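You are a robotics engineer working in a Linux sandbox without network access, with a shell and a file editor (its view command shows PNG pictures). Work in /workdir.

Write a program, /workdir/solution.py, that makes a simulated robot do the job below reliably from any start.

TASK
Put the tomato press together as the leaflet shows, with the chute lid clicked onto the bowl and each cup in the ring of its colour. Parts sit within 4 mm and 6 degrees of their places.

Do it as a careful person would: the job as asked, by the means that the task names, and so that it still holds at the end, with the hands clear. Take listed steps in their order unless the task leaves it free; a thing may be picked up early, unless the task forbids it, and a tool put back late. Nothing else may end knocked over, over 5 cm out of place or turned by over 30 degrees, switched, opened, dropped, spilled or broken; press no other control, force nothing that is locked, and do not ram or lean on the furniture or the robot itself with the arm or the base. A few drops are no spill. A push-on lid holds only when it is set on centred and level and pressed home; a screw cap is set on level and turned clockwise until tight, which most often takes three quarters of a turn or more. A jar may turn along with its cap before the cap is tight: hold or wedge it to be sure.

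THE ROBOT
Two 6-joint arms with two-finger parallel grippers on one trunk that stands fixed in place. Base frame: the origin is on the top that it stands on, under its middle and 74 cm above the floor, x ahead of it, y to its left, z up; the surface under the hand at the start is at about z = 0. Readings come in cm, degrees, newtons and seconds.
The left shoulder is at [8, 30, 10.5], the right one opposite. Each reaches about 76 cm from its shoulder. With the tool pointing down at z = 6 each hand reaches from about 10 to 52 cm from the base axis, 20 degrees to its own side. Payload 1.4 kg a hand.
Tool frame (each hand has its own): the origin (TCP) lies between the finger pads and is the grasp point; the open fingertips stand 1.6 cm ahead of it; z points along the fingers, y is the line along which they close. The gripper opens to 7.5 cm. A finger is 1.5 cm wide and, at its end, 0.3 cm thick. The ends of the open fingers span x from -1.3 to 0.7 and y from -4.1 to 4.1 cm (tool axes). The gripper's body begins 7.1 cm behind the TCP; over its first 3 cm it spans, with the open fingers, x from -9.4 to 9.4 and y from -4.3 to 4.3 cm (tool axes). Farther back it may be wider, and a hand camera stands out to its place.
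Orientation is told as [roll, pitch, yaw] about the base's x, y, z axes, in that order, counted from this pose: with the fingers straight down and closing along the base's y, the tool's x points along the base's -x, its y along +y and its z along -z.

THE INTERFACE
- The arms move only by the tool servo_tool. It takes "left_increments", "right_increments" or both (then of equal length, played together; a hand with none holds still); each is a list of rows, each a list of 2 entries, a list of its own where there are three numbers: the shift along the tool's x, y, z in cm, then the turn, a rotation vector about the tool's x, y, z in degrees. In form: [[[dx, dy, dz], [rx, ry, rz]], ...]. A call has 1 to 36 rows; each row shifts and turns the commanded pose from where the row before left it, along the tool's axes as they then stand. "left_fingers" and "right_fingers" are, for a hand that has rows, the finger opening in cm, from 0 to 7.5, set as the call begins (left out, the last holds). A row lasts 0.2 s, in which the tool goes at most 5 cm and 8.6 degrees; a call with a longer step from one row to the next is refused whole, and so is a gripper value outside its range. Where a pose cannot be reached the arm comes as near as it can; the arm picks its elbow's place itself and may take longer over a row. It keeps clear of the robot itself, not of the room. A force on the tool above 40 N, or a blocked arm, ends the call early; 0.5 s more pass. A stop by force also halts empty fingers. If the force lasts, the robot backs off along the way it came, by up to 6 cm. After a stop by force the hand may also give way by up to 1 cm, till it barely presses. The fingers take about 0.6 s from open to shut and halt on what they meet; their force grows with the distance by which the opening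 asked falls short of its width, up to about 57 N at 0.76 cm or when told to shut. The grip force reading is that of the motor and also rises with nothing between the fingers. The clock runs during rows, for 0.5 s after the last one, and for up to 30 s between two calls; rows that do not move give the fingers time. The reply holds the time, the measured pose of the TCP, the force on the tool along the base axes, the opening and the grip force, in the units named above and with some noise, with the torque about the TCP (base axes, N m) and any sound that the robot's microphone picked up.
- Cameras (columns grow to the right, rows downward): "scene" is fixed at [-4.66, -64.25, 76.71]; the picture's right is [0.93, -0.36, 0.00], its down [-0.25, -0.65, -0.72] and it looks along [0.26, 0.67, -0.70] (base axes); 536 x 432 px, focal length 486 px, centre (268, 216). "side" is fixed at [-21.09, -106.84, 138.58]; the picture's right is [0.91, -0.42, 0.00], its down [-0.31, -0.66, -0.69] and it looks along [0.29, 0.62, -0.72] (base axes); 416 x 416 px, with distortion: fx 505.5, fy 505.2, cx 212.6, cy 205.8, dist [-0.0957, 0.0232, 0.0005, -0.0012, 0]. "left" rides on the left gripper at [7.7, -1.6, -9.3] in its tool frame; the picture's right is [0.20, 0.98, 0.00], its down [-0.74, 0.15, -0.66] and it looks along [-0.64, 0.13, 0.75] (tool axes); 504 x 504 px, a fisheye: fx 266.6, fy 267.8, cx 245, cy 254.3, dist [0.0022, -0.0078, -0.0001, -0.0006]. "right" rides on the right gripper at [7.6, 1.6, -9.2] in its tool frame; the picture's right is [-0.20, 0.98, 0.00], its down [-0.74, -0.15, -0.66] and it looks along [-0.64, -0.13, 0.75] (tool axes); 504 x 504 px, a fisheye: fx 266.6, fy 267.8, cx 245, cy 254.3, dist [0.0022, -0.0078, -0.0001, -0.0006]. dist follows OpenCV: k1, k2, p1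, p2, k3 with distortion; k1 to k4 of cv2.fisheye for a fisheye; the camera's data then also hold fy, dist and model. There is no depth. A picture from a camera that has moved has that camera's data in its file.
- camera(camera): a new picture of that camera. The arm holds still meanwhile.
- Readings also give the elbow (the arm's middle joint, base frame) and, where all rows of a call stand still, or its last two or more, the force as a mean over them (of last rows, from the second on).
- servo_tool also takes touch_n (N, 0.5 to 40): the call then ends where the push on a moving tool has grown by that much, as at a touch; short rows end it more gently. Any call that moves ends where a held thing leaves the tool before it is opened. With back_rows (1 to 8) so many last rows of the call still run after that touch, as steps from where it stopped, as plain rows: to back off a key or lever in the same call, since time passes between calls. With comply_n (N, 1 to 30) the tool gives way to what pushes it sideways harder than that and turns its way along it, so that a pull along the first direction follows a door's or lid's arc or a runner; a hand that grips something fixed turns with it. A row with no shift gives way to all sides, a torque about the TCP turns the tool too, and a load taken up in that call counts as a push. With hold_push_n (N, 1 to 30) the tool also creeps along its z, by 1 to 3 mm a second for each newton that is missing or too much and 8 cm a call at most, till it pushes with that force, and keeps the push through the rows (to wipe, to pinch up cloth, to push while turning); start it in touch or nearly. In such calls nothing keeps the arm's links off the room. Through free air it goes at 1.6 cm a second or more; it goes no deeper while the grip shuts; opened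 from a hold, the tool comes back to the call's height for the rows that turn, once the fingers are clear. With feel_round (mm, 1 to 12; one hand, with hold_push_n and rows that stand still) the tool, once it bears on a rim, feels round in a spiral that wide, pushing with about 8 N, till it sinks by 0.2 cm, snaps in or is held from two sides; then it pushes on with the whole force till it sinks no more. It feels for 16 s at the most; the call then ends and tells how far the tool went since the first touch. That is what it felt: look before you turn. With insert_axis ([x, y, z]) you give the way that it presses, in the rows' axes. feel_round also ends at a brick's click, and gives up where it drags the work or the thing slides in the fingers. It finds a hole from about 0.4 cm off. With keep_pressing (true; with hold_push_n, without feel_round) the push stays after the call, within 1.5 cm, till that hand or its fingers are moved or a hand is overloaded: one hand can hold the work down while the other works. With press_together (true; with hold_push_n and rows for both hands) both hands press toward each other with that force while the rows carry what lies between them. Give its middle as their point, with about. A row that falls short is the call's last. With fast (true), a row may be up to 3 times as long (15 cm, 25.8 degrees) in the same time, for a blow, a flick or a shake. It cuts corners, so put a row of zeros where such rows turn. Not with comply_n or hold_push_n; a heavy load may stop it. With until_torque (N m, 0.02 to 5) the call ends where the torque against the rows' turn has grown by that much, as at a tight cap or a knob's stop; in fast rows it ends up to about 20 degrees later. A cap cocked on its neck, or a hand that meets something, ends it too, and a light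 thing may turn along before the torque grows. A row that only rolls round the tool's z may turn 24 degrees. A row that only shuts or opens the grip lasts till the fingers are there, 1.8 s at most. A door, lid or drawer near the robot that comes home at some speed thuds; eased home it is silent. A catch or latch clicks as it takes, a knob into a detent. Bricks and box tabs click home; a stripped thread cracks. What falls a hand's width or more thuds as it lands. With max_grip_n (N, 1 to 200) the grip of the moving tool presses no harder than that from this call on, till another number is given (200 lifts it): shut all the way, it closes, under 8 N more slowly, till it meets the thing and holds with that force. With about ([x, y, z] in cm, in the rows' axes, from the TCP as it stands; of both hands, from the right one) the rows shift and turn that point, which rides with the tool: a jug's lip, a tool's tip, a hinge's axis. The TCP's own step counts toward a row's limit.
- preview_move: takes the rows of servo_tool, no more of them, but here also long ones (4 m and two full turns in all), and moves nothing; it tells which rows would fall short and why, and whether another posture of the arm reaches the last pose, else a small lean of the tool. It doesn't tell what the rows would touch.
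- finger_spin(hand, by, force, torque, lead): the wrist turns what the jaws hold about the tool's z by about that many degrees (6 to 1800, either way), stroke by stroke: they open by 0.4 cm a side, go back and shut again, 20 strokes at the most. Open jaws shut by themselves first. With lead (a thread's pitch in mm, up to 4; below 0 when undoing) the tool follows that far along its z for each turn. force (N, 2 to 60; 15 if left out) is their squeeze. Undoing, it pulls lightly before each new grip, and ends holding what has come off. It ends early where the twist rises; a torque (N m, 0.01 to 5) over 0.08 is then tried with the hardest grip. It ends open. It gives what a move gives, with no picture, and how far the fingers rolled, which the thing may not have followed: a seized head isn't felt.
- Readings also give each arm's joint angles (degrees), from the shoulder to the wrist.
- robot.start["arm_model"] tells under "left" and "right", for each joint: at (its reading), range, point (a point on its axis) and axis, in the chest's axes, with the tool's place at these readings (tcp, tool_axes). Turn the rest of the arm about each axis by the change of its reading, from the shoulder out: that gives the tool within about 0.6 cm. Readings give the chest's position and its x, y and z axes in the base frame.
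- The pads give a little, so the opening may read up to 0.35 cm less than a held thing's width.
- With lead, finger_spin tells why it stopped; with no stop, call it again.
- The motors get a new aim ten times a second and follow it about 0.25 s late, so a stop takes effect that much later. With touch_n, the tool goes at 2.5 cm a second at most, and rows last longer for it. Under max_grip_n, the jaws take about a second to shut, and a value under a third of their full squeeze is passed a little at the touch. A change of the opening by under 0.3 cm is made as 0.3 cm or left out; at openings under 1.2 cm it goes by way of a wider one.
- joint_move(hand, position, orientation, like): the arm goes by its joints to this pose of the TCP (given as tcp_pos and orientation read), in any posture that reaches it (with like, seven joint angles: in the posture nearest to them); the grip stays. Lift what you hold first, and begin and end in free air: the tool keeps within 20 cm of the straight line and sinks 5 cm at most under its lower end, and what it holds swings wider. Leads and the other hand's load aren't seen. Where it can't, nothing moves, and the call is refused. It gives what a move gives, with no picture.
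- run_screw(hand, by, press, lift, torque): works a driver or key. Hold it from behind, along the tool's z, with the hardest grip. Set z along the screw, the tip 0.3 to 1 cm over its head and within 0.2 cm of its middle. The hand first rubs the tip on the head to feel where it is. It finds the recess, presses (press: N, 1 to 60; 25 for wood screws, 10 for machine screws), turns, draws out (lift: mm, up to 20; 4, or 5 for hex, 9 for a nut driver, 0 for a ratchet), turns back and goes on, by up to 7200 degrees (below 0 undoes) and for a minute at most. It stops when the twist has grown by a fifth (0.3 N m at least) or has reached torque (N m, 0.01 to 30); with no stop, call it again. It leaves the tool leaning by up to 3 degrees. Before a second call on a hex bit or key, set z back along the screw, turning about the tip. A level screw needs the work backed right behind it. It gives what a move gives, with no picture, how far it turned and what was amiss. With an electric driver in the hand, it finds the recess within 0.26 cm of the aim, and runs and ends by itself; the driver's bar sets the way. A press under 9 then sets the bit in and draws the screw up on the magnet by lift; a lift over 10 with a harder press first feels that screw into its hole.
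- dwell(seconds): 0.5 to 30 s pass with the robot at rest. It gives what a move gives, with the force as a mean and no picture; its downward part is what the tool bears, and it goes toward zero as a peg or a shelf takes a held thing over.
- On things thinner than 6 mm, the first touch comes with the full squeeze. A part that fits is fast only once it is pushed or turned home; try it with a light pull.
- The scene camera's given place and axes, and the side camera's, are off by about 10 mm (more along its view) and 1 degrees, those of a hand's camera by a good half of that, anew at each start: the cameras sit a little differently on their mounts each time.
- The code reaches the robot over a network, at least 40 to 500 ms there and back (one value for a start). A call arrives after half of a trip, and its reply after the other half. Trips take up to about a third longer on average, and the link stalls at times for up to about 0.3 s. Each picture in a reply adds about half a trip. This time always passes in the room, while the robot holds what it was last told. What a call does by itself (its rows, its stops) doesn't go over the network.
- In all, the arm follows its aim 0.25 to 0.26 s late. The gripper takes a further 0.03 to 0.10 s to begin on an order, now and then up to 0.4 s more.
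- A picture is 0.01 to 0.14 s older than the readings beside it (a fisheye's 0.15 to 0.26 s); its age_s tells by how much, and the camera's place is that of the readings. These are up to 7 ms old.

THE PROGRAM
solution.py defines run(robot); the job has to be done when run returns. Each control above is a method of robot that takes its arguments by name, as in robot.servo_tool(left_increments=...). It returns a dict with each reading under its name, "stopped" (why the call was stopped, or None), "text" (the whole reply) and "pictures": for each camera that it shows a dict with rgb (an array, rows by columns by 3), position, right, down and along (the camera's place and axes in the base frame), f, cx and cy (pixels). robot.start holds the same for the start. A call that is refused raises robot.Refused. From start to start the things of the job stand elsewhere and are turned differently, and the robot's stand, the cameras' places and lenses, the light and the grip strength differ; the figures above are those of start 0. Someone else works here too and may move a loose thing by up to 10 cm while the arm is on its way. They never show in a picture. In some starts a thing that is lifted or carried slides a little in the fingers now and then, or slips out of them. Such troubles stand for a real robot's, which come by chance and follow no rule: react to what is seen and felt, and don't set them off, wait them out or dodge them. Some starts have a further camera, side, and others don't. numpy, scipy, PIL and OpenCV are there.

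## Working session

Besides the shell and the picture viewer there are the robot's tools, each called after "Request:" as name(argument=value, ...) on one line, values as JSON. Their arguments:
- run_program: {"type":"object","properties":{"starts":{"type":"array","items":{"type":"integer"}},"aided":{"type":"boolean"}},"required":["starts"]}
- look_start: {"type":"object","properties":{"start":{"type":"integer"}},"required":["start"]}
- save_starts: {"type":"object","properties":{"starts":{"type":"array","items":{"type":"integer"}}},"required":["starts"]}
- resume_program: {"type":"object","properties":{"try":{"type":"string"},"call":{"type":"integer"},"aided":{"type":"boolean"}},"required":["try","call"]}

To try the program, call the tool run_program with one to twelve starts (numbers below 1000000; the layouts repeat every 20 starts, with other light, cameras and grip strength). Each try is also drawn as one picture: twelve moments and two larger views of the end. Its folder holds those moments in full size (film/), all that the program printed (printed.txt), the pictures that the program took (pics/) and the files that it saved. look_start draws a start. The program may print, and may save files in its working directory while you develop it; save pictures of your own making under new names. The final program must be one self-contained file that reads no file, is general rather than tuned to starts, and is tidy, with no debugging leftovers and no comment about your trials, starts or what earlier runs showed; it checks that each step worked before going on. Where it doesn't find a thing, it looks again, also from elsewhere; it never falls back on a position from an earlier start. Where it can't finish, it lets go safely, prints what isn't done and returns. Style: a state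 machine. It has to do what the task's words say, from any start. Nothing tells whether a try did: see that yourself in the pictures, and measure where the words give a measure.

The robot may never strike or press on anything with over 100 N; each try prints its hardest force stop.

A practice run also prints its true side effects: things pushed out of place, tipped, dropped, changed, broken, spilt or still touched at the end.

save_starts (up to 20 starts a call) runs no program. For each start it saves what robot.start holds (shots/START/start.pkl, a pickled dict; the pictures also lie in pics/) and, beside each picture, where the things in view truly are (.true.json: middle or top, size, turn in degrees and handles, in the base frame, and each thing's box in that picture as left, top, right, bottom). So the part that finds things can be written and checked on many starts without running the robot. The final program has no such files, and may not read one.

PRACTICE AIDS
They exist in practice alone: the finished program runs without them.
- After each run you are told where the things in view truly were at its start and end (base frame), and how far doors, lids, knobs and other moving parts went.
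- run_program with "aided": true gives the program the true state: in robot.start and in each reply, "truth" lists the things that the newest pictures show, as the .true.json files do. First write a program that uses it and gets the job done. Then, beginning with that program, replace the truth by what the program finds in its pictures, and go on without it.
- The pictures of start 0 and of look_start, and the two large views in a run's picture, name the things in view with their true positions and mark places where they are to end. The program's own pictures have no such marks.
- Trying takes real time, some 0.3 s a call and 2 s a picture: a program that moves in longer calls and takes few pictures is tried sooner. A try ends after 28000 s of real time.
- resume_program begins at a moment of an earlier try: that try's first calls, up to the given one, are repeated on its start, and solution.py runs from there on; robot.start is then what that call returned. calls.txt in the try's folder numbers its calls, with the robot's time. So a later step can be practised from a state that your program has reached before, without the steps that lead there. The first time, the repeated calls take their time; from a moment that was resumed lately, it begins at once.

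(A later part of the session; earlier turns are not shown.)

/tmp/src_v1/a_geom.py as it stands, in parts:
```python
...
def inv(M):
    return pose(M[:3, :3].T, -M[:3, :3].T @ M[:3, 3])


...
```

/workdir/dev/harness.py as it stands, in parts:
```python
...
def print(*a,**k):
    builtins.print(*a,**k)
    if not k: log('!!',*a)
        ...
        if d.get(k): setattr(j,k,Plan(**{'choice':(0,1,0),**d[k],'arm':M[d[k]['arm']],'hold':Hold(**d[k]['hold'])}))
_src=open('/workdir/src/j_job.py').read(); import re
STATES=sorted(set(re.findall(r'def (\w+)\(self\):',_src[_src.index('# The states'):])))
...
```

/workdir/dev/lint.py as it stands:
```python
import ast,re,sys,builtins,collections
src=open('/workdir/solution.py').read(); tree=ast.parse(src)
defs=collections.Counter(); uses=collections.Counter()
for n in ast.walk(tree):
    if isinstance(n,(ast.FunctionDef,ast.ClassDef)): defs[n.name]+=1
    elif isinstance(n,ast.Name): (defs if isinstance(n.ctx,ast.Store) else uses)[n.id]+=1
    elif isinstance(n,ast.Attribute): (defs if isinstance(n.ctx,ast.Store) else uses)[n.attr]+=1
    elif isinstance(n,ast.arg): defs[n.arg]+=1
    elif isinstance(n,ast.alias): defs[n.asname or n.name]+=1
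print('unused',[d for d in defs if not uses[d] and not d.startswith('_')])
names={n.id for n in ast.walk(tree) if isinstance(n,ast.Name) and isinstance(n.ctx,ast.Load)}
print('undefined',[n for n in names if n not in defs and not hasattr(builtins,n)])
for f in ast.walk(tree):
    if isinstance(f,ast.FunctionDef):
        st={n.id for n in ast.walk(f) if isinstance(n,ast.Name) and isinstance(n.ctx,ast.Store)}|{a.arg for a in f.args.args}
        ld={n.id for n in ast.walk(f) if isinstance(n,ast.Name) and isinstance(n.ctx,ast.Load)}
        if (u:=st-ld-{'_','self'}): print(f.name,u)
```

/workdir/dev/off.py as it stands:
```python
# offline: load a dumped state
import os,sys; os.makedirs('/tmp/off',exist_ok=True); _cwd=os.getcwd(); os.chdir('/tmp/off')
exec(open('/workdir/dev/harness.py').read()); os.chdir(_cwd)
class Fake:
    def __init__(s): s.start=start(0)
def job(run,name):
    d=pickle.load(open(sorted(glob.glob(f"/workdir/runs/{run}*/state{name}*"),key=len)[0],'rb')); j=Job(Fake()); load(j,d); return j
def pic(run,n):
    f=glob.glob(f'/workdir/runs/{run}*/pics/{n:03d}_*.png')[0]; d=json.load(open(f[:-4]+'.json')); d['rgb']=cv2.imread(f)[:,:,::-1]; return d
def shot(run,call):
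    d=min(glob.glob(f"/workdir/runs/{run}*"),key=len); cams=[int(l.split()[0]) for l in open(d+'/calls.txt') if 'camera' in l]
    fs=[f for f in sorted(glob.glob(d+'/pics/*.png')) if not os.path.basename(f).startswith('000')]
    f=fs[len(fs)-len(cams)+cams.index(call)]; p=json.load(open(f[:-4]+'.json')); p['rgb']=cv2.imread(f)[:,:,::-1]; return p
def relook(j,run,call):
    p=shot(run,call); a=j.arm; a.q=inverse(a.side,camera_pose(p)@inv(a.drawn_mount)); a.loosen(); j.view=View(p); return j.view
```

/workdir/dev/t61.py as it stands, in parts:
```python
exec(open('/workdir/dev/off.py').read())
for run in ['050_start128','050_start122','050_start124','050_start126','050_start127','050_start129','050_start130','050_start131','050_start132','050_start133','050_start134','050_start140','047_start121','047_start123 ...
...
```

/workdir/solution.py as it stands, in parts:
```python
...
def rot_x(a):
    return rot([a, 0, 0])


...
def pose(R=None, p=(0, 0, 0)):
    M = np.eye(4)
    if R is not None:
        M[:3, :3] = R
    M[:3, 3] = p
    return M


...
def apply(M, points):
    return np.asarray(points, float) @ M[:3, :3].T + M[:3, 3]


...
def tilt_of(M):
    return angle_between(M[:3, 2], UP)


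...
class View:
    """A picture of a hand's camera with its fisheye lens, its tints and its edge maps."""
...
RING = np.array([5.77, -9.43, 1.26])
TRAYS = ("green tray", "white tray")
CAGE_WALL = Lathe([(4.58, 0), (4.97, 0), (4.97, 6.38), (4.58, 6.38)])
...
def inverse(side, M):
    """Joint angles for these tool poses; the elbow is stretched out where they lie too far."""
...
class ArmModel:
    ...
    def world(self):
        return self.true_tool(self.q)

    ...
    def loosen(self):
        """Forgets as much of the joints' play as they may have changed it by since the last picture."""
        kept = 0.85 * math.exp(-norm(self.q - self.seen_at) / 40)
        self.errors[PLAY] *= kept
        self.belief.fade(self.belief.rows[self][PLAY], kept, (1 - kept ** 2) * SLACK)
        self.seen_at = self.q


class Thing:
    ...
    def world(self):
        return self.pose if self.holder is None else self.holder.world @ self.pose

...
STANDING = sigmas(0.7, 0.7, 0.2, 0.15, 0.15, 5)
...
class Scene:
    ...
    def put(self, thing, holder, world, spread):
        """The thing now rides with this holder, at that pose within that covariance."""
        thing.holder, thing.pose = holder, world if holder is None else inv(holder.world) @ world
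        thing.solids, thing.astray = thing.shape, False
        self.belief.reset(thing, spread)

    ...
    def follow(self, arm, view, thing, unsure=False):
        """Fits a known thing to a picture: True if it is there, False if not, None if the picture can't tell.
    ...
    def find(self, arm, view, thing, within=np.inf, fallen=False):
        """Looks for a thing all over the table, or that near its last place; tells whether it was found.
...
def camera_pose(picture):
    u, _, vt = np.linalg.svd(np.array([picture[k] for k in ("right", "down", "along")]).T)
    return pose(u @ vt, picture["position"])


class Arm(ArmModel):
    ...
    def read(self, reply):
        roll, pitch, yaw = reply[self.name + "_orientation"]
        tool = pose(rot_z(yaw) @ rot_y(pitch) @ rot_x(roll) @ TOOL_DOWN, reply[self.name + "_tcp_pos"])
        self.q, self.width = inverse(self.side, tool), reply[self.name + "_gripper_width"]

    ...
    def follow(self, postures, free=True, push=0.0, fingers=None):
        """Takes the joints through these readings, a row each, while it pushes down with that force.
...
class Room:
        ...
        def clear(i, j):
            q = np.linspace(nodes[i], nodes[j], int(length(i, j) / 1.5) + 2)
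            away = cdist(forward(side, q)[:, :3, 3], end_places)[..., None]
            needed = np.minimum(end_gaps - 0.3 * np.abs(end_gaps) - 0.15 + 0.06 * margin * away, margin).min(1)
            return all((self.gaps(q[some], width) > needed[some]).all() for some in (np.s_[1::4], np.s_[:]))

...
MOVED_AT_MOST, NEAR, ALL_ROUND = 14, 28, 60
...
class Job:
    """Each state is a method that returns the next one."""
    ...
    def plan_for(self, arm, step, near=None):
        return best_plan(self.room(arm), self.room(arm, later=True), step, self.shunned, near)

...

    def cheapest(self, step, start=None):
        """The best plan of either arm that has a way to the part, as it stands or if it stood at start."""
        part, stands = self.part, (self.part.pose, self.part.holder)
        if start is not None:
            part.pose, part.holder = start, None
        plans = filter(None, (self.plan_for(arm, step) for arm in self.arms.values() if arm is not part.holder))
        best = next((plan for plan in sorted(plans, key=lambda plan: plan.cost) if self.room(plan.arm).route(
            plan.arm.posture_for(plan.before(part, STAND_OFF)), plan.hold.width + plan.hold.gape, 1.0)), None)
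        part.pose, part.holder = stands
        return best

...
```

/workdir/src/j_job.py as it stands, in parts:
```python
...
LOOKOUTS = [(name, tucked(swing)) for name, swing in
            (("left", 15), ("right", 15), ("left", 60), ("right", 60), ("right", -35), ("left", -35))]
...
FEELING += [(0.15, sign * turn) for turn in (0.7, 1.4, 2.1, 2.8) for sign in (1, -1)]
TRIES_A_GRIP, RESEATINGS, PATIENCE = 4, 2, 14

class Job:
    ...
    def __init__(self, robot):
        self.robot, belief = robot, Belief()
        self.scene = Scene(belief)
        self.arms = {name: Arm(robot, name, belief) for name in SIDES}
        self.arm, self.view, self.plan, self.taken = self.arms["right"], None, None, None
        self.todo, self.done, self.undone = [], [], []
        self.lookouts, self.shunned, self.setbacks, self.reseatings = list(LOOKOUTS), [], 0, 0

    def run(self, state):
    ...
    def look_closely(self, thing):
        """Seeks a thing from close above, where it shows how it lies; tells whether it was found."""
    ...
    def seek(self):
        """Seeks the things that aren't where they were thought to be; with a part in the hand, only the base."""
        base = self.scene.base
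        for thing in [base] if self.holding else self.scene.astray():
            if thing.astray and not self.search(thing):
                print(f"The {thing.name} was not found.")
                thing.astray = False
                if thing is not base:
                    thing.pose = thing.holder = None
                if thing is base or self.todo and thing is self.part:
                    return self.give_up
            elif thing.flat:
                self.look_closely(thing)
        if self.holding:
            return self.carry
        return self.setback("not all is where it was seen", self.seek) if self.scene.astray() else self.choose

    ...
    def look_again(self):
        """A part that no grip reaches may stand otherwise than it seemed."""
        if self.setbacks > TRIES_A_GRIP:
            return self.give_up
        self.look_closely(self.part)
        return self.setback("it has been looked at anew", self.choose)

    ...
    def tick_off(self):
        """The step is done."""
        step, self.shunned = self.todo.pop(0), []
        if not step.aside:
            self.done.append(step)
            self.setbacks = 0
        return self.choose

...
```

View /workdir/out/m166.png

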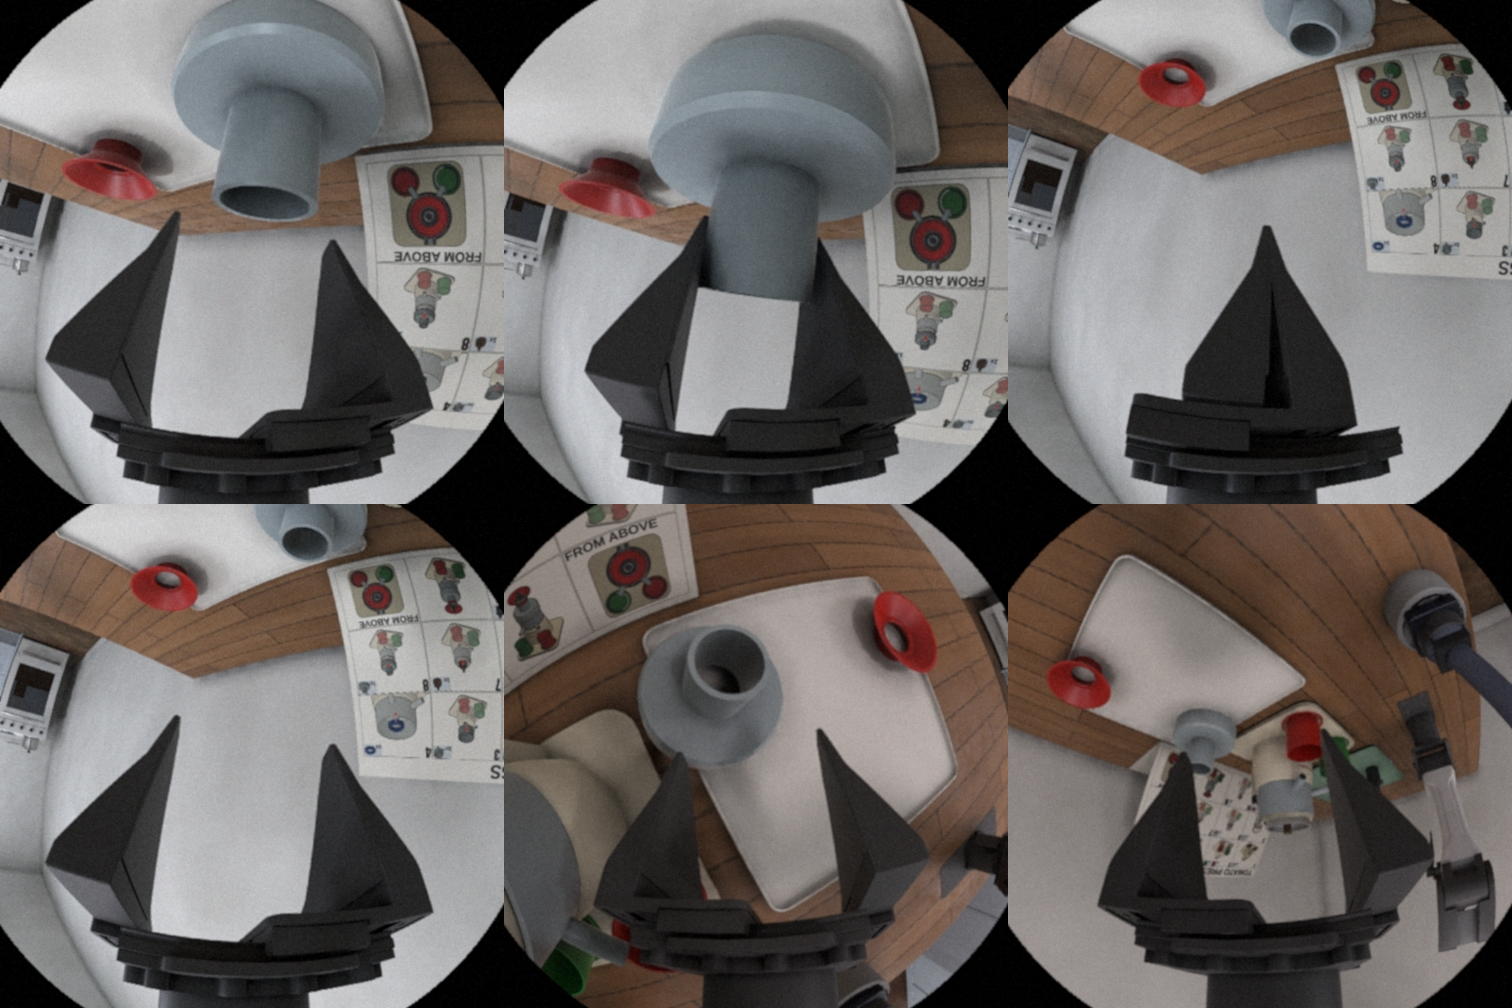

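```bash
cd /workdir && export OMP_NUM_THREADS=1 OPENBLAS_NUM_THREADS=1 && cat > dev/z1.py <<'E'
exec(open('/workdir/dev/off.py').read())
import builtins
P=builtins.print
j=job('055_start186','166_choose')
lid=j.part
P('lid',lid.world[:3,3],'base',j.scene.base.world[:3,3])
for tilt in (0,4,8):
    j.scene.put(lid,None,pose(rot_x(tilt),(41.0,2.0,1.0)),STANDING)
    t=time.time()
    for a in j.arms.values():
        p=j.plan_for(a,j.step); P(tilt,a.name,p and (p.choice,round(p.cost,1)))
    p=j.cheapest(j.step); P(' cheapest',p and p.arm.name,time.time()-t)
E
timeout 100 python dev/z1.py; grep -n "    def find" -A62 solution.py; grep -n "    def follow" -A40 solution.py | head -70; grep -n "    def accept" -A25 solution.py
```

```text
lid [41.69 -3.89  0.27] base [36.01 17.93 -0.02]
0 left ((np.int64(350), 1, 40), np.float64(2.5))
0 right ((np.int64(50), 1, 60), np.float64(3.2))
 cheapest left 3.2781107425689697
4 left ((np.int64(340), 1, 40), np.float64(2.5))
4 right ((np.int64(30), 1, 60), np.float64(3.3))
 cheapest left 1.9893410205841064
8 left ((np.int64(340), 1, 40), np.float64(2.5))
8 right ((np.int64(30), 1, 60), np.float64(3.5))
 cheapest left 2.183519124984741
1212:    def find(self, arm, view, thing, within=np.inf, fallen=False):
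1213-        """Looks for a thing all over the table, or that near its last place; tells whether it was found.
1214-
1215-        One that may have fallen is also sought aslant, and on its side."""
1216-        best, stands = (0, None), (thing.pose, thing.holder)
1217-        for world, spread, bonus, turns in self.guesses(arm, view, thing, within, fallen):
1218-            thing.pose, thing.holder = world, None
1219-            (M, terms), blockers = self.sight(arm, world), self.blockers(arm, thing)
1220-            fit = locate(view, thing.shape, M, self.belief.spread(terms) + spread, blockers,
1221-                         swarm=600 if bonus or thing.flat else 2500, turns=turns)
1222-            colour, share = colour_share(view, thing, fit.pose, blockers)
1223-            enough = (fit.score - NO_FIT) * fit.count > (9 if share > 0.6 or thing.flat and fallen else 55)
1224-            if enough and fit.score > FOUND_AT.get(thing.name, GOOD_FIT) and colour > GOOD_COLOUR:
1225-                best = max(best, (fit.score + 0.3 * colour + bonus, (fit, world, spread)), key=lambda pair: pair[0])
1226-        thing.pose, thing.holder = stands
1227-        if best[1] is None:
1228-            return False
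1229-        fit, world, spread = best[1]
1230-        self.put(thing, None, world, spread)
1231-        thing.turn_proof = 0
1232-        return self.accept(arm, view, thing, fit, thing.floor + sigmas(0, 0, 0, 0, 0, 5))
1233-
1234-    def open_places(self, thing, apart):
1235-        """The places on the table that are apart from the other things by this share of both feet."""
1236-        places = TABLE[norm(TABLE, axis=1) > 4 + thing.foot]
1237-        for other in self.known():
1238-            if other is not thing and other.holder is None and (other.name in TRAYS) == (thing.name in TRAYS):
1239-                away = norm(places - apply(other.pose, other.middle)[:2], axis=1)
1240-                places = places[away > apart * (thing.foot + other.foot)]
1241-        return places
1242-
1243:    def find_turn(self, arm, view, thing):
1244-        """Tries every turn of a nearly round thing about its axis, unless an earlier picture has settled it."""
1245-        if not thing.features or thing.turn_proof > 6 or thing.holder is not None:
1246-            return
1247-        M = inv(arm.camera) @ thing.world
1248-        blockers = self.blockers(arm, thing) + [(thing.body, M)]
1249-        turns, merits = np.arange(0, 360 / thing.order, 3), []
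1250-        for turn in turns:
1251-            o = Outline(view, thing.features, M @ pose(rot_z(turn)), blockers)
1252-            merits.append((view.agreement(o.pixels, o.normals, 1.5) - 0.35) @ o.weight if len(o.ids) else 0)
1253-        merits, best = np.array(merits), turns[np.argmax(merits)]
1254-        proof = merits.max() - merits[np.abs(wrap((turns - best) * thing.order)) > 25].max()
1255-        if proof > thing.turn_proof:
1256-            thing.turn_proof = proof
1257-            self.belief.turn(thing, wrap(best * thing.order) / thing.order, 3)
1258-
1259-    def read_rings(self, arm, view):
1260-        """Gathers on which side of the base the red ring lies: it is the redder one."""
1261-        circle = Lathe.revolve([[3.7, 0.05]], np.linspace(0, 2 * np.pi, 40))
1262-        for side in (-1, 1):
1263-            points = apply(inv(arm.camera) @ self.base.world, circle + RING * [side, 1, 1])
1264-            points = visible(view, points, self.blockers(arm, None))
1265-            self.red_side += side * view.tints[view.index(view.project(points))][:, 1].sum()
1266-
1267-
1268-# ---------------------------------------------------------------- moving an arm
1269-
1270-ROWS_A_CALL = 36
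1271-WIDE_OPEN = 7.5
1272-OUT_OF_REACH = "out of reach"
1273-HELD_BACK = 4  # degrees that no joint falls short by in free air
1274-STIFFNESS = np.array([140.0, 140, 140, 20, 20, 20])  # N cm a degree
1275-# Degrees by which each joint lags: always, by friction, by the hand's weight, by the friction under that weight.
1276-LAG = np.array([[0, 0.36, 0, 0], [0, 0.1, -0.1, 0.85], [0, 0.3, -0.1, 0.5],
1277-                [0.1, 0.66, -1.5, 0.75], [0, 0.58, -1.5, 0.75], [0, 0.52, 0, 0]])
1278-
1279-
1280-class Stopped(Exception):
1281-    """A move that should have gone through free air did not."""
1282-
1283-
1284-def camera_pose(picture):
1285-    u, _, vt = np.linalg.svd(np.array([picture[k] for k in ("right", "down", "along")]).T)
1286-    return pose(u @ vt, picture["position"])
1287-
1288-
1289-class Arm(ArmModel):
1290-    """An arm whose soft joints are led by as much as their friction and their load hold them back."""
1291-
1292-    def __init__(self, robot, name, belief):
1293-        super().__init__(name, belief)
1294-        self.robot = robot
1295-        self.read(robot.start)
1296-        self.aim = forward(self.side, self.q)
1297-        self.drawn_mount = inv(self.aim) @ camera_pose(robot.start["pictures"][name])
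1298-        self.lag, self.lag_spread = LAG.copy(), np.tile(sigmas(0.4, 0.1, 0.2, 0.1), (6, 1, 1))
1299-        self.weight, self.weight_at, self.heard = 0.0, np.zeros(3), ""
1300-
1301-    def read(self, reply):
1302-        roll, pitch, yaw = reply[self.name + "_orientation"]
1303-        tool = pose(rot_z(yaw) @ rot_y(pitch) @ rot_x(roll) @ TOOL_DOWN, reply[self.name + "_tcp_pos"])
1304-        self.q, self.width = inverse(self.side, tool), reply[self.name + "_gripper_width"]
1305-
1157:    def follow(self, arm, view, thing, unsure=False):
1158-        """Fits a known thing to a picture: True if it is there, False if not, None if the picture can't tell.
1159-
1160-        If unsure, the thing may have moved a little since it was last seen."""
1161-        (M, terms), blockers = self.sight(arm, thing.world), self.blockers(arm, thing)
1162-        terms += thing.terms(thing.world)
1163-        spread = self.belief.spread(terms) + FIT_FLOOR
1164-        turns = (-24, -16, -8, 8, 16, 24) if thing.features and spread[5, 5] > 7 ** 2 else ()
1165-        fit = locate(view, thing.solids, M, spread, blockers, turns=turns)
1166-        if unsure and fit.score < 0.7:
1167-            doubt = SLID if thing.holder else thing.about_middle(NUDGED, thing.world[:3, :3])
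1168-            doubt = doubt + SLID * (thing.holder is None and tilt_of(thing.world) > 4)
1169-            moved = locate(view, thing.solids, M, spread + doubt, blockers, tries=5)
1170-            if moved.score > max(fit.score + 0.08, FAIR_FIT) and moved.count > LEAST_EDGES:
1171-                self.doubt(thing, doubt)
1172-                fit = moved
1173-        depth = np.r_[unit(inv(M)[:3, 3]), 0, 0, 0] * (0 if thing.solids is thing.shape else 0.3)
1174-        return self.accept(arm, view, thing, fit, thing.floor + np.outer(depth, depth))
1175-
1176-    def accept(self, arm, view, thing, fit, floor):
1177-        """Takes a fit in if it is good enough; edges alone aren't, for a thing that is astray."""
1178-        if fit.count < LEAST_EDGES:
1179-            return None
1180-        if fit.score < FAIR_FIT or thing.astray and not self.colour_shows(arm, view, thing, fit.pose):
1181-            thing.astray |= fit.count > 2 * LEAST_EDGES and (fit.score < NO_FIT or thing is self.base)
1182-            return False
1183-        thing.astray = False
1184-        M, terms = self.sight(arm, thing.world)
1185-        self.belief.learn(terms + thing.terms(thing.world), M, fit, floor)
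1186-        if thing is self.base:
1187-            self.read_rings(arm, view)
1188-        else:
1189-            self.find_turn(arm, view, thing)
1190-        return True
1191-
1192-    def guesses(self, arm, view, thing, within, fallen):
1193-        """Poses that a thing may have, each with its spread, its head start, and the turns to be tried as well."""
1194-        if thing.flat and (fallen or thing.pose is not None):
1195-            return [(world, spread, 0, ()) for world, spread in tumbled(view, arm.camera, thing)]
1196-        places = self.open_places(thing, 0.5 if fallen else 0.8)
1197-        if within < np.inf:
--
1336:    def follow(self, postures, free=True, push=0.0, fingers=None):
1337-        """Takes the joints through these readings, a row each, while it pushes down with that force.
1338-
1339-        In free air it learns how they lag."""
1340-        postures = np.array(postures)
1341-        steps, senses = np.diff(np.vstack([self.q, postures]), axis=0), [np.zeros(6)]
1342-        for step in steps:
1343-            senses.append(np.clip(senses[-1] + step / 0.12, -1, 1))
1344-        sense, pull = np.array(senses[1:]), weight_pull(self.side, postures) / 30
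1345-        causes = np.stack([np.ones_like(pull), sense, pull, sense * np.abs(pull)], -1)
1346-        load = (push - self.weight) * weight_pull(self.side, postures, self.weight_at) / STIFFNESS
1347-        aims = np.clip(postures + (causes * self.lag).sum(-1) + load, LOW - 1.5, HIGH + 1.5)
1348-        stopped = self.command(forward(self.side, np.r_[aims, aims[-1:]]), fingers)
1349-        if stopped:
1350-            raise Stopped(stopped)
1351-        if free:
1352-            self.doubt_lag(0.05 + 0.004 * np.abs(steps.sum(0)).max())
1353-            self.learn_lag(causes[-1], postures[-1] - self.q, 0.2 + 0.08 * np.abs(steps).max())
1354-
1355-    def learn_lag(self, causes, short, noise):
1356-        for k in np.flatnonzero(np.abs(causes[:, 1]) == 1):
1357-            h, P = causes[k], self.lag_spread[k]
1358-            gain = P @ h / (h @ P @ h + noise ** 2)
1359-            self.lag[k] += gain * np.clip(short[k], -1, 1)
1360-            self.lag_spread[k] = P - np.outer(gain, h @ P)
1361-
1362-    def travel(self, way, speed=3.0, fingers=None):
1363-        """Goes by the joints through some postures, easing from one to the next."""
1176:    def accept(self, arm, view, thing, fit, floor):
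1177-        """Takes a fit in if it is good enough; edges alone aren't, for a thing that is astray."""
1178-        if fit.count < LEAST_EDGES:
1179-            return None
1180-        if fit.score < FAIR_FIT or thing.astray and not self.colour_shows(arm, view, thing, fit.pose):
1181-            thing.astray |= fit.count > 2 * LEAST_EDGES and (fit.score < NO_FIT or thing is self.base)
1182-            return False
1183-        thing.astray = False
1184-        M, terms = self.sight(arm, thing.world)
1185-        self.belief.learn(terms + thing.terms(thing.world), M, fit, floor)
1186-        if thing is self.base:
1187-            self.read_rings(arm, view)
1188-        else:
1189-            self.find_turn(arm, view, thing)
1190-        return True
1191-
1192-    def guesses(self, arm, view, thing, within, fallen):
1193-        """Poses that a thing may have, each with its spread, its head start, and the turns to be tried as well."""
1194-        if thing.flat and (fallen or thing.pose is not None):
1195-            return [(world, spread, 0, ()) for world, spread in tumbled(view, arm.camera, thing)]
1196-        places = self.open_places(thing, 0.5 if fallen else 0.8)
1197-        if within < np.inf:
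1198-            places = places[norm(places - thing.world[:2, 3], axis=1) < within]
1199-        standing = STANDING * (1 if thing.small else np.diag([1, 1, 0.01, 1, 1, 1]))
1200-        upright = Hunt(view, arm.camera, thing, self.blockers(arm, thing)).best_places(places, 3)
1201-        guesses = [(world, standing, 0.04, ()) for world in upright]
```

```bash
cd /workdir && export OMP_NUM_THREADS=1 OPENBLAS_NUM_THREADS=1 && cat > dev/z2.py <<'E'
exec(open('/workdir/dev/off.py').read())
import builtins
P=builtins.print
j0=job('055_start186','166_choose')
def fresh():
    j=Job(Fake())
    for n in ('base','white tray','funnel'):
        n=[k for k in j0.scene.things if k.startswith(n.split()[0])][0]
        t=j0.scene.things[n]
        W=t.world.copy()
        if n=='funnel': W[:2,3]=41.9,-22.4
        j.scene.put(j.scene.things[n],None,W,STANDING)
    lid=j.scene.things['lid']; j.scene.put(lid,None,pose(None,(41.5,0.5,0.27)),STANDING); lid.astray=True
    return j,lid
def see(j,name,n):
    p=pic('056_start166',n); a=j.arms[name]; a.q=inverse(a.side,camera_pose(p)@inv(a.drawn_mount)); a.loosen(); return a,View(p)
def show(tag,r,lid): P(tag,r,np.round(apply(lid.world,lid.middle),1),'tilt',round(tilt_of(lid.world)), [(t.name,round(f.score,2),round(f.count)) for t,ok,f,g,b in FITS]); FITS.clear()
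j,lid=fresh()
a,v=see(j,'left',208); r=j.scene.find(a,v,lid,MOVED_AT_MOST,fallen=True); show('208 find',r,lid)
a,v=see(j,'right',214); r=j.scene.follow(a,v,lid,unsure=True); show('214 follow',r,lid)
r=j.scene.find(a,v,lid,fallen=True); show('214 find',r,lid)
E
timeout 200 python dev/z2.py; sed -n 1192,1211p solution.py
```

```text
208 find False [41.5  0.5  4.5] tilt 0 []
214 follow True [41.3  0.2  4.5] tilt 0 [('lid', np.float64(0.71), 253)]
214 find True [41.2  0.2  4.5] tilt 0 [('lid', np.float64(0.71), 251)]
    def guesses(self, arm, view, thing, within, fallen):
        """Poses that a thing may have, each with its spread, its head start, and the turns to be tried as well."""
        if thing.flat and (fallen or thing.pose is not None):
            return [(world, spread, 0, ()) for world, spread in tumbled(view, arm.camera, thing)]
        places = self.open_places(thing, 0.5 if fallen else 0.8)
        if within < np.inf:
            places = places[norm(places - thing.world[:2, 3], axis=1) < within]
        standing = STANDING * (1 if thing.small else np.diag([1, 1, 0.01, 1, 1, 1]))
        upright = Hunt(view, arm.camera, thing, self.blockers(arm, thing)).best_places(places, 3)
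        guesses = [(world, standing, 0.04, ()) for world in upright]
        if fallen and thing.small:
            guesses += [(world, thing.about_middle(FALLEN, world[:3, :3]), 0, ()) for world in upright]
            for tilt in thing.lying_tilts():
                rest = thing.resting(rot_y(tilt))
                lying = Thing(thing.name, transformed(thing.shape, rest), thing.colour, 1)
                turns = np.arange(0, 360 / thing.order, 15)[1:] if thing.features else ()
                for world in Hunt(view, arm.camera, lying, self.blockers(arm, thing)).best_places(places, 2):
                    guesses.append((world @ rest, thing.about_middle(FALLEN, rest[:3, :3]), 0, turns))
        return guesses
```

```bash
cd /workdir && export OMP_NUM_THREADS=1 OPENBLAS_NUM_THREADS=1 && python - <<'E'
p='src/j_job.py'
s=open(p).read()
def sub(a,b):
    global s
    assert s.count(a)==1,a; s=s.replace(a,b)
sub("TRIES_A_GRIP, RESEATINGS, PATIENCE = 4, 2, 14","TRIES_A_GRIP, RESEATINGS, CLOSE_LOOKS, PATIENCE = 4, 2, 2, 14")
sub("""        self.lookouts, self.shunned, self.setbacks, self.reseatings = list(LOOKOUTS), [], 0, 0
""","""        self.lookouts, self.shunned = list(LOOKOUTS), []
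        self.setbacks = self.reseatings = self.close_looks = 0
""")
sub("""            elif thing.flat:
                self.look_closely(thing)""","""            elif thing.flat or thing.small and tilt_of(thing.world) > 10:
                self.look_closely(thing)""")
sub("""        if self.setbacks > TRIES_A_GRIP:
            return self.give_up
        self.look_closely(self.part)""","""        if self.close_looks == CLOSE_LOOKS:
            return self.give_up
        self.close_looks += 1
        self.look_closely(self.part)""")
sub("""            self.setbacks = 0
""","""            self.setbacks = self.close_looks = 0
""")
open(p,'w').write(s)
E
python dev/build.py /workdir/out/cand16.py; diff out/cand15.py out/cand16.py; grep -n "self.small\b" solution.py | head -4; grep -n "def colour_shows" -B1 -A8 solution.py; grep -n "^FAIR_FIT\|^NO_FIT\|GOOD_FIT =\|GOOD_FIT,\|^FOUND_AT\|^FALLEN\|^STANDING" solution.py
cat > dev/z3.py <<'E'
exec(open('/workdir/dev/z2.py').read().split("j,lid=fresh()\na,v")[0])
for xy in ((41.5,0.5),(40,4),(41.9,-2.8)):
    j,lid=fresh(); j.scene.put(lid,None,pose(None,(*xy,0.27)),STANDING)
    a,v=see(j,'left',208); r=j.scene.follow(a,v,lid); show('208 follow',r,lid)
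    lid.astray=True
    r=j.scene.find(a,v,lid,MOVED_AT_MOST,fallen=True); show('208 find',r,lid)
    a,v=see(j,'right',214); r=j.scene.follow(a,v,lid,unsure=True); show('214 follow',r,lid)
    r=j.scene.find(a,v,lid,fallen=True); show('214 find',r,lid)
E
timeout 100 python dev/z3.py
```

```text
2398 lines
1794c1794
< TRIES_A_GRIP, RESEATINGS, PATIENCE = 4, 2, 14
---
> TRIES_A_GRIP, RESEATINGS, CLOSE_LOOKS, PATIENCE = 4, 2, 2, 14
1806c1806,1807
<         self.lookouts, self.shunned, self.setbacks, self.reseatings = list(LOOKOUTS), [], 0, 0
---
>         self.lookouts, self.shunned = list(LOOKOUTS), []
>         self.setbacks = self.reseatings = self.close_looks = 0
2119c2120
<             elif thing.flat:
---
>             elif thing.flat or thing.small and tilt_of(thing.world) > 10:
2168c2169
<         if self.setbacks > TRIES_A_GRIP:
---
>         if self.close_looks == CLOSE_LOOKS:
2169a2171
>         self.close_looks += 1
2325c2327
<             self.setbacks = 0
---
>             self.setbacks = self.close_looks = 0
904:        self.small = self.radius < 12
905:        self.flat = bool(self.small and self.height < 2)
907:        self.features = [s for s in solids if s not in self.body and self.small]
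909:        self.stands_at = 0.3 if self.small else 0
1146-
1147:    def colour_shows(self, arm, view, thing, M, least=GOOD_COLOUR):
1148-        return colour_share(view, thing, M, self.blockers(arm, thing))[0] > least
1149-
1150-    def fit_fingers(self, arm, view):
1151-        M = inv(arm.mount)
1152-        terms = arm.mount_terms(M)
1153-        fit = locate(view, finger_shape(round(arm.width, 2)), M, self.belief.spread(terms), tries=5)
1154-        if fit.score > GOOD_FIT:
1155-            self.belief.learn(terms, M, fit)
977:STANDING = sigmas(0.7, 0.7, 0.2, 0.15, 0.15, 5)
978:FALLEN = sigmas(0.7, 0.7, 0.6, 7, 7, 7)
981:GOOD_FIT, FAIR_FIT, NO_FIT, LEAST_EDGES = 0.6, 0.5, 0.3, 14
983:FOUND_AT = {"auger": FAIR_FIT}  # its flights hardly show against its core
208 follow True [41.8  0.2  4.7] tilt 0 [('lid', np.float64(0.64), 104)]
208 find True [41.8 -1.9  5.4] tilt 127 [('lid', np.float64(0.62), 141)]
214 follow True [41.9 -1.6  5.7] tilt 121 [('lid', np.float64(0.56), 214)]
214 find True [40.6  0.3  4.6] tilt 0 [('lid', np.float64(0.71), 251)]
208 follow True [40.6  2.9  4.7] tilt 0 [('lid', np.float64(0.64), 104)]
208 find True [40.9  0.7  5.6] tilt 127 [('lid', np.float64(0.61), 141)]
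214 follow True [41.2  0.6  5.6] tilt 126 [('lid', np.float64(0.53), 213)]
214 find True [39.8  2.3  5.4] tilt 7 [('lid', np.float64(0.71), 248)]
208 follow True [42.1 -2.4  4.7] tilt 0 [('lid', np.float64(0.64), 104)]
208 find True [42.1 -4.9  5.2] tilt 127 [('lid', np.float64(0.62), 141)]
214 follow True [42.4 -5.1  5.2] tilt 126 [('lid', np.float64(0.55), 194)]
214 find True [40.4  2.7  5.3] tilt 8 [('lid', np.float64(0.71), 249)]
```

```bash
cd /workdir && export OMP_NUM_THREADS=1 OPENBLAS_NUM_THREADS=1 && cp out/cand16.py solution.py && python dev/lint.py && python -c "import ast;ast.parse(open('/workdir/solution.py').read());print('parses')" && diff out/cand15.py solution.py | grep -c '^>' && ls runs | tail -2 && awk 'length>120' solution.py | wc -l && sed -n 2106,2126p solution.py
```

```text
unused []
undefined ['refusal', 'why']
parses
7
056_start170
056_start171
0
        self.plan = self.cheapest(self.step)
        return self.reach if self.plan else self.setback("no grip takes it from where it is to its seat", self.relay)

    def seek(self):
        """Seeks the things that aren't where they were thought to be; with a part in the hand, only the base."""
        base = self.scene.base
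        for thing in [base] if self.holding else self.scene.astray():
            if thing.astray and not self.search(thing):
                print(f"The {thing.name} was not found.")
                thing.astray = False
                if thing is not base:
                    thing.pose = thing.holder = None
                if thing is base or self.todo and thing is self.part:
                    return self.give_up
            elif thing.flat or thing.small and tilt_of(thing.world) > 10:
                self.look_closely(thing)
        if self.holding:
            return self.carry
        return self.setback("not all is where it was seen", self.seek) if self.scene.astray() else self.choose

    def relay(self):
```

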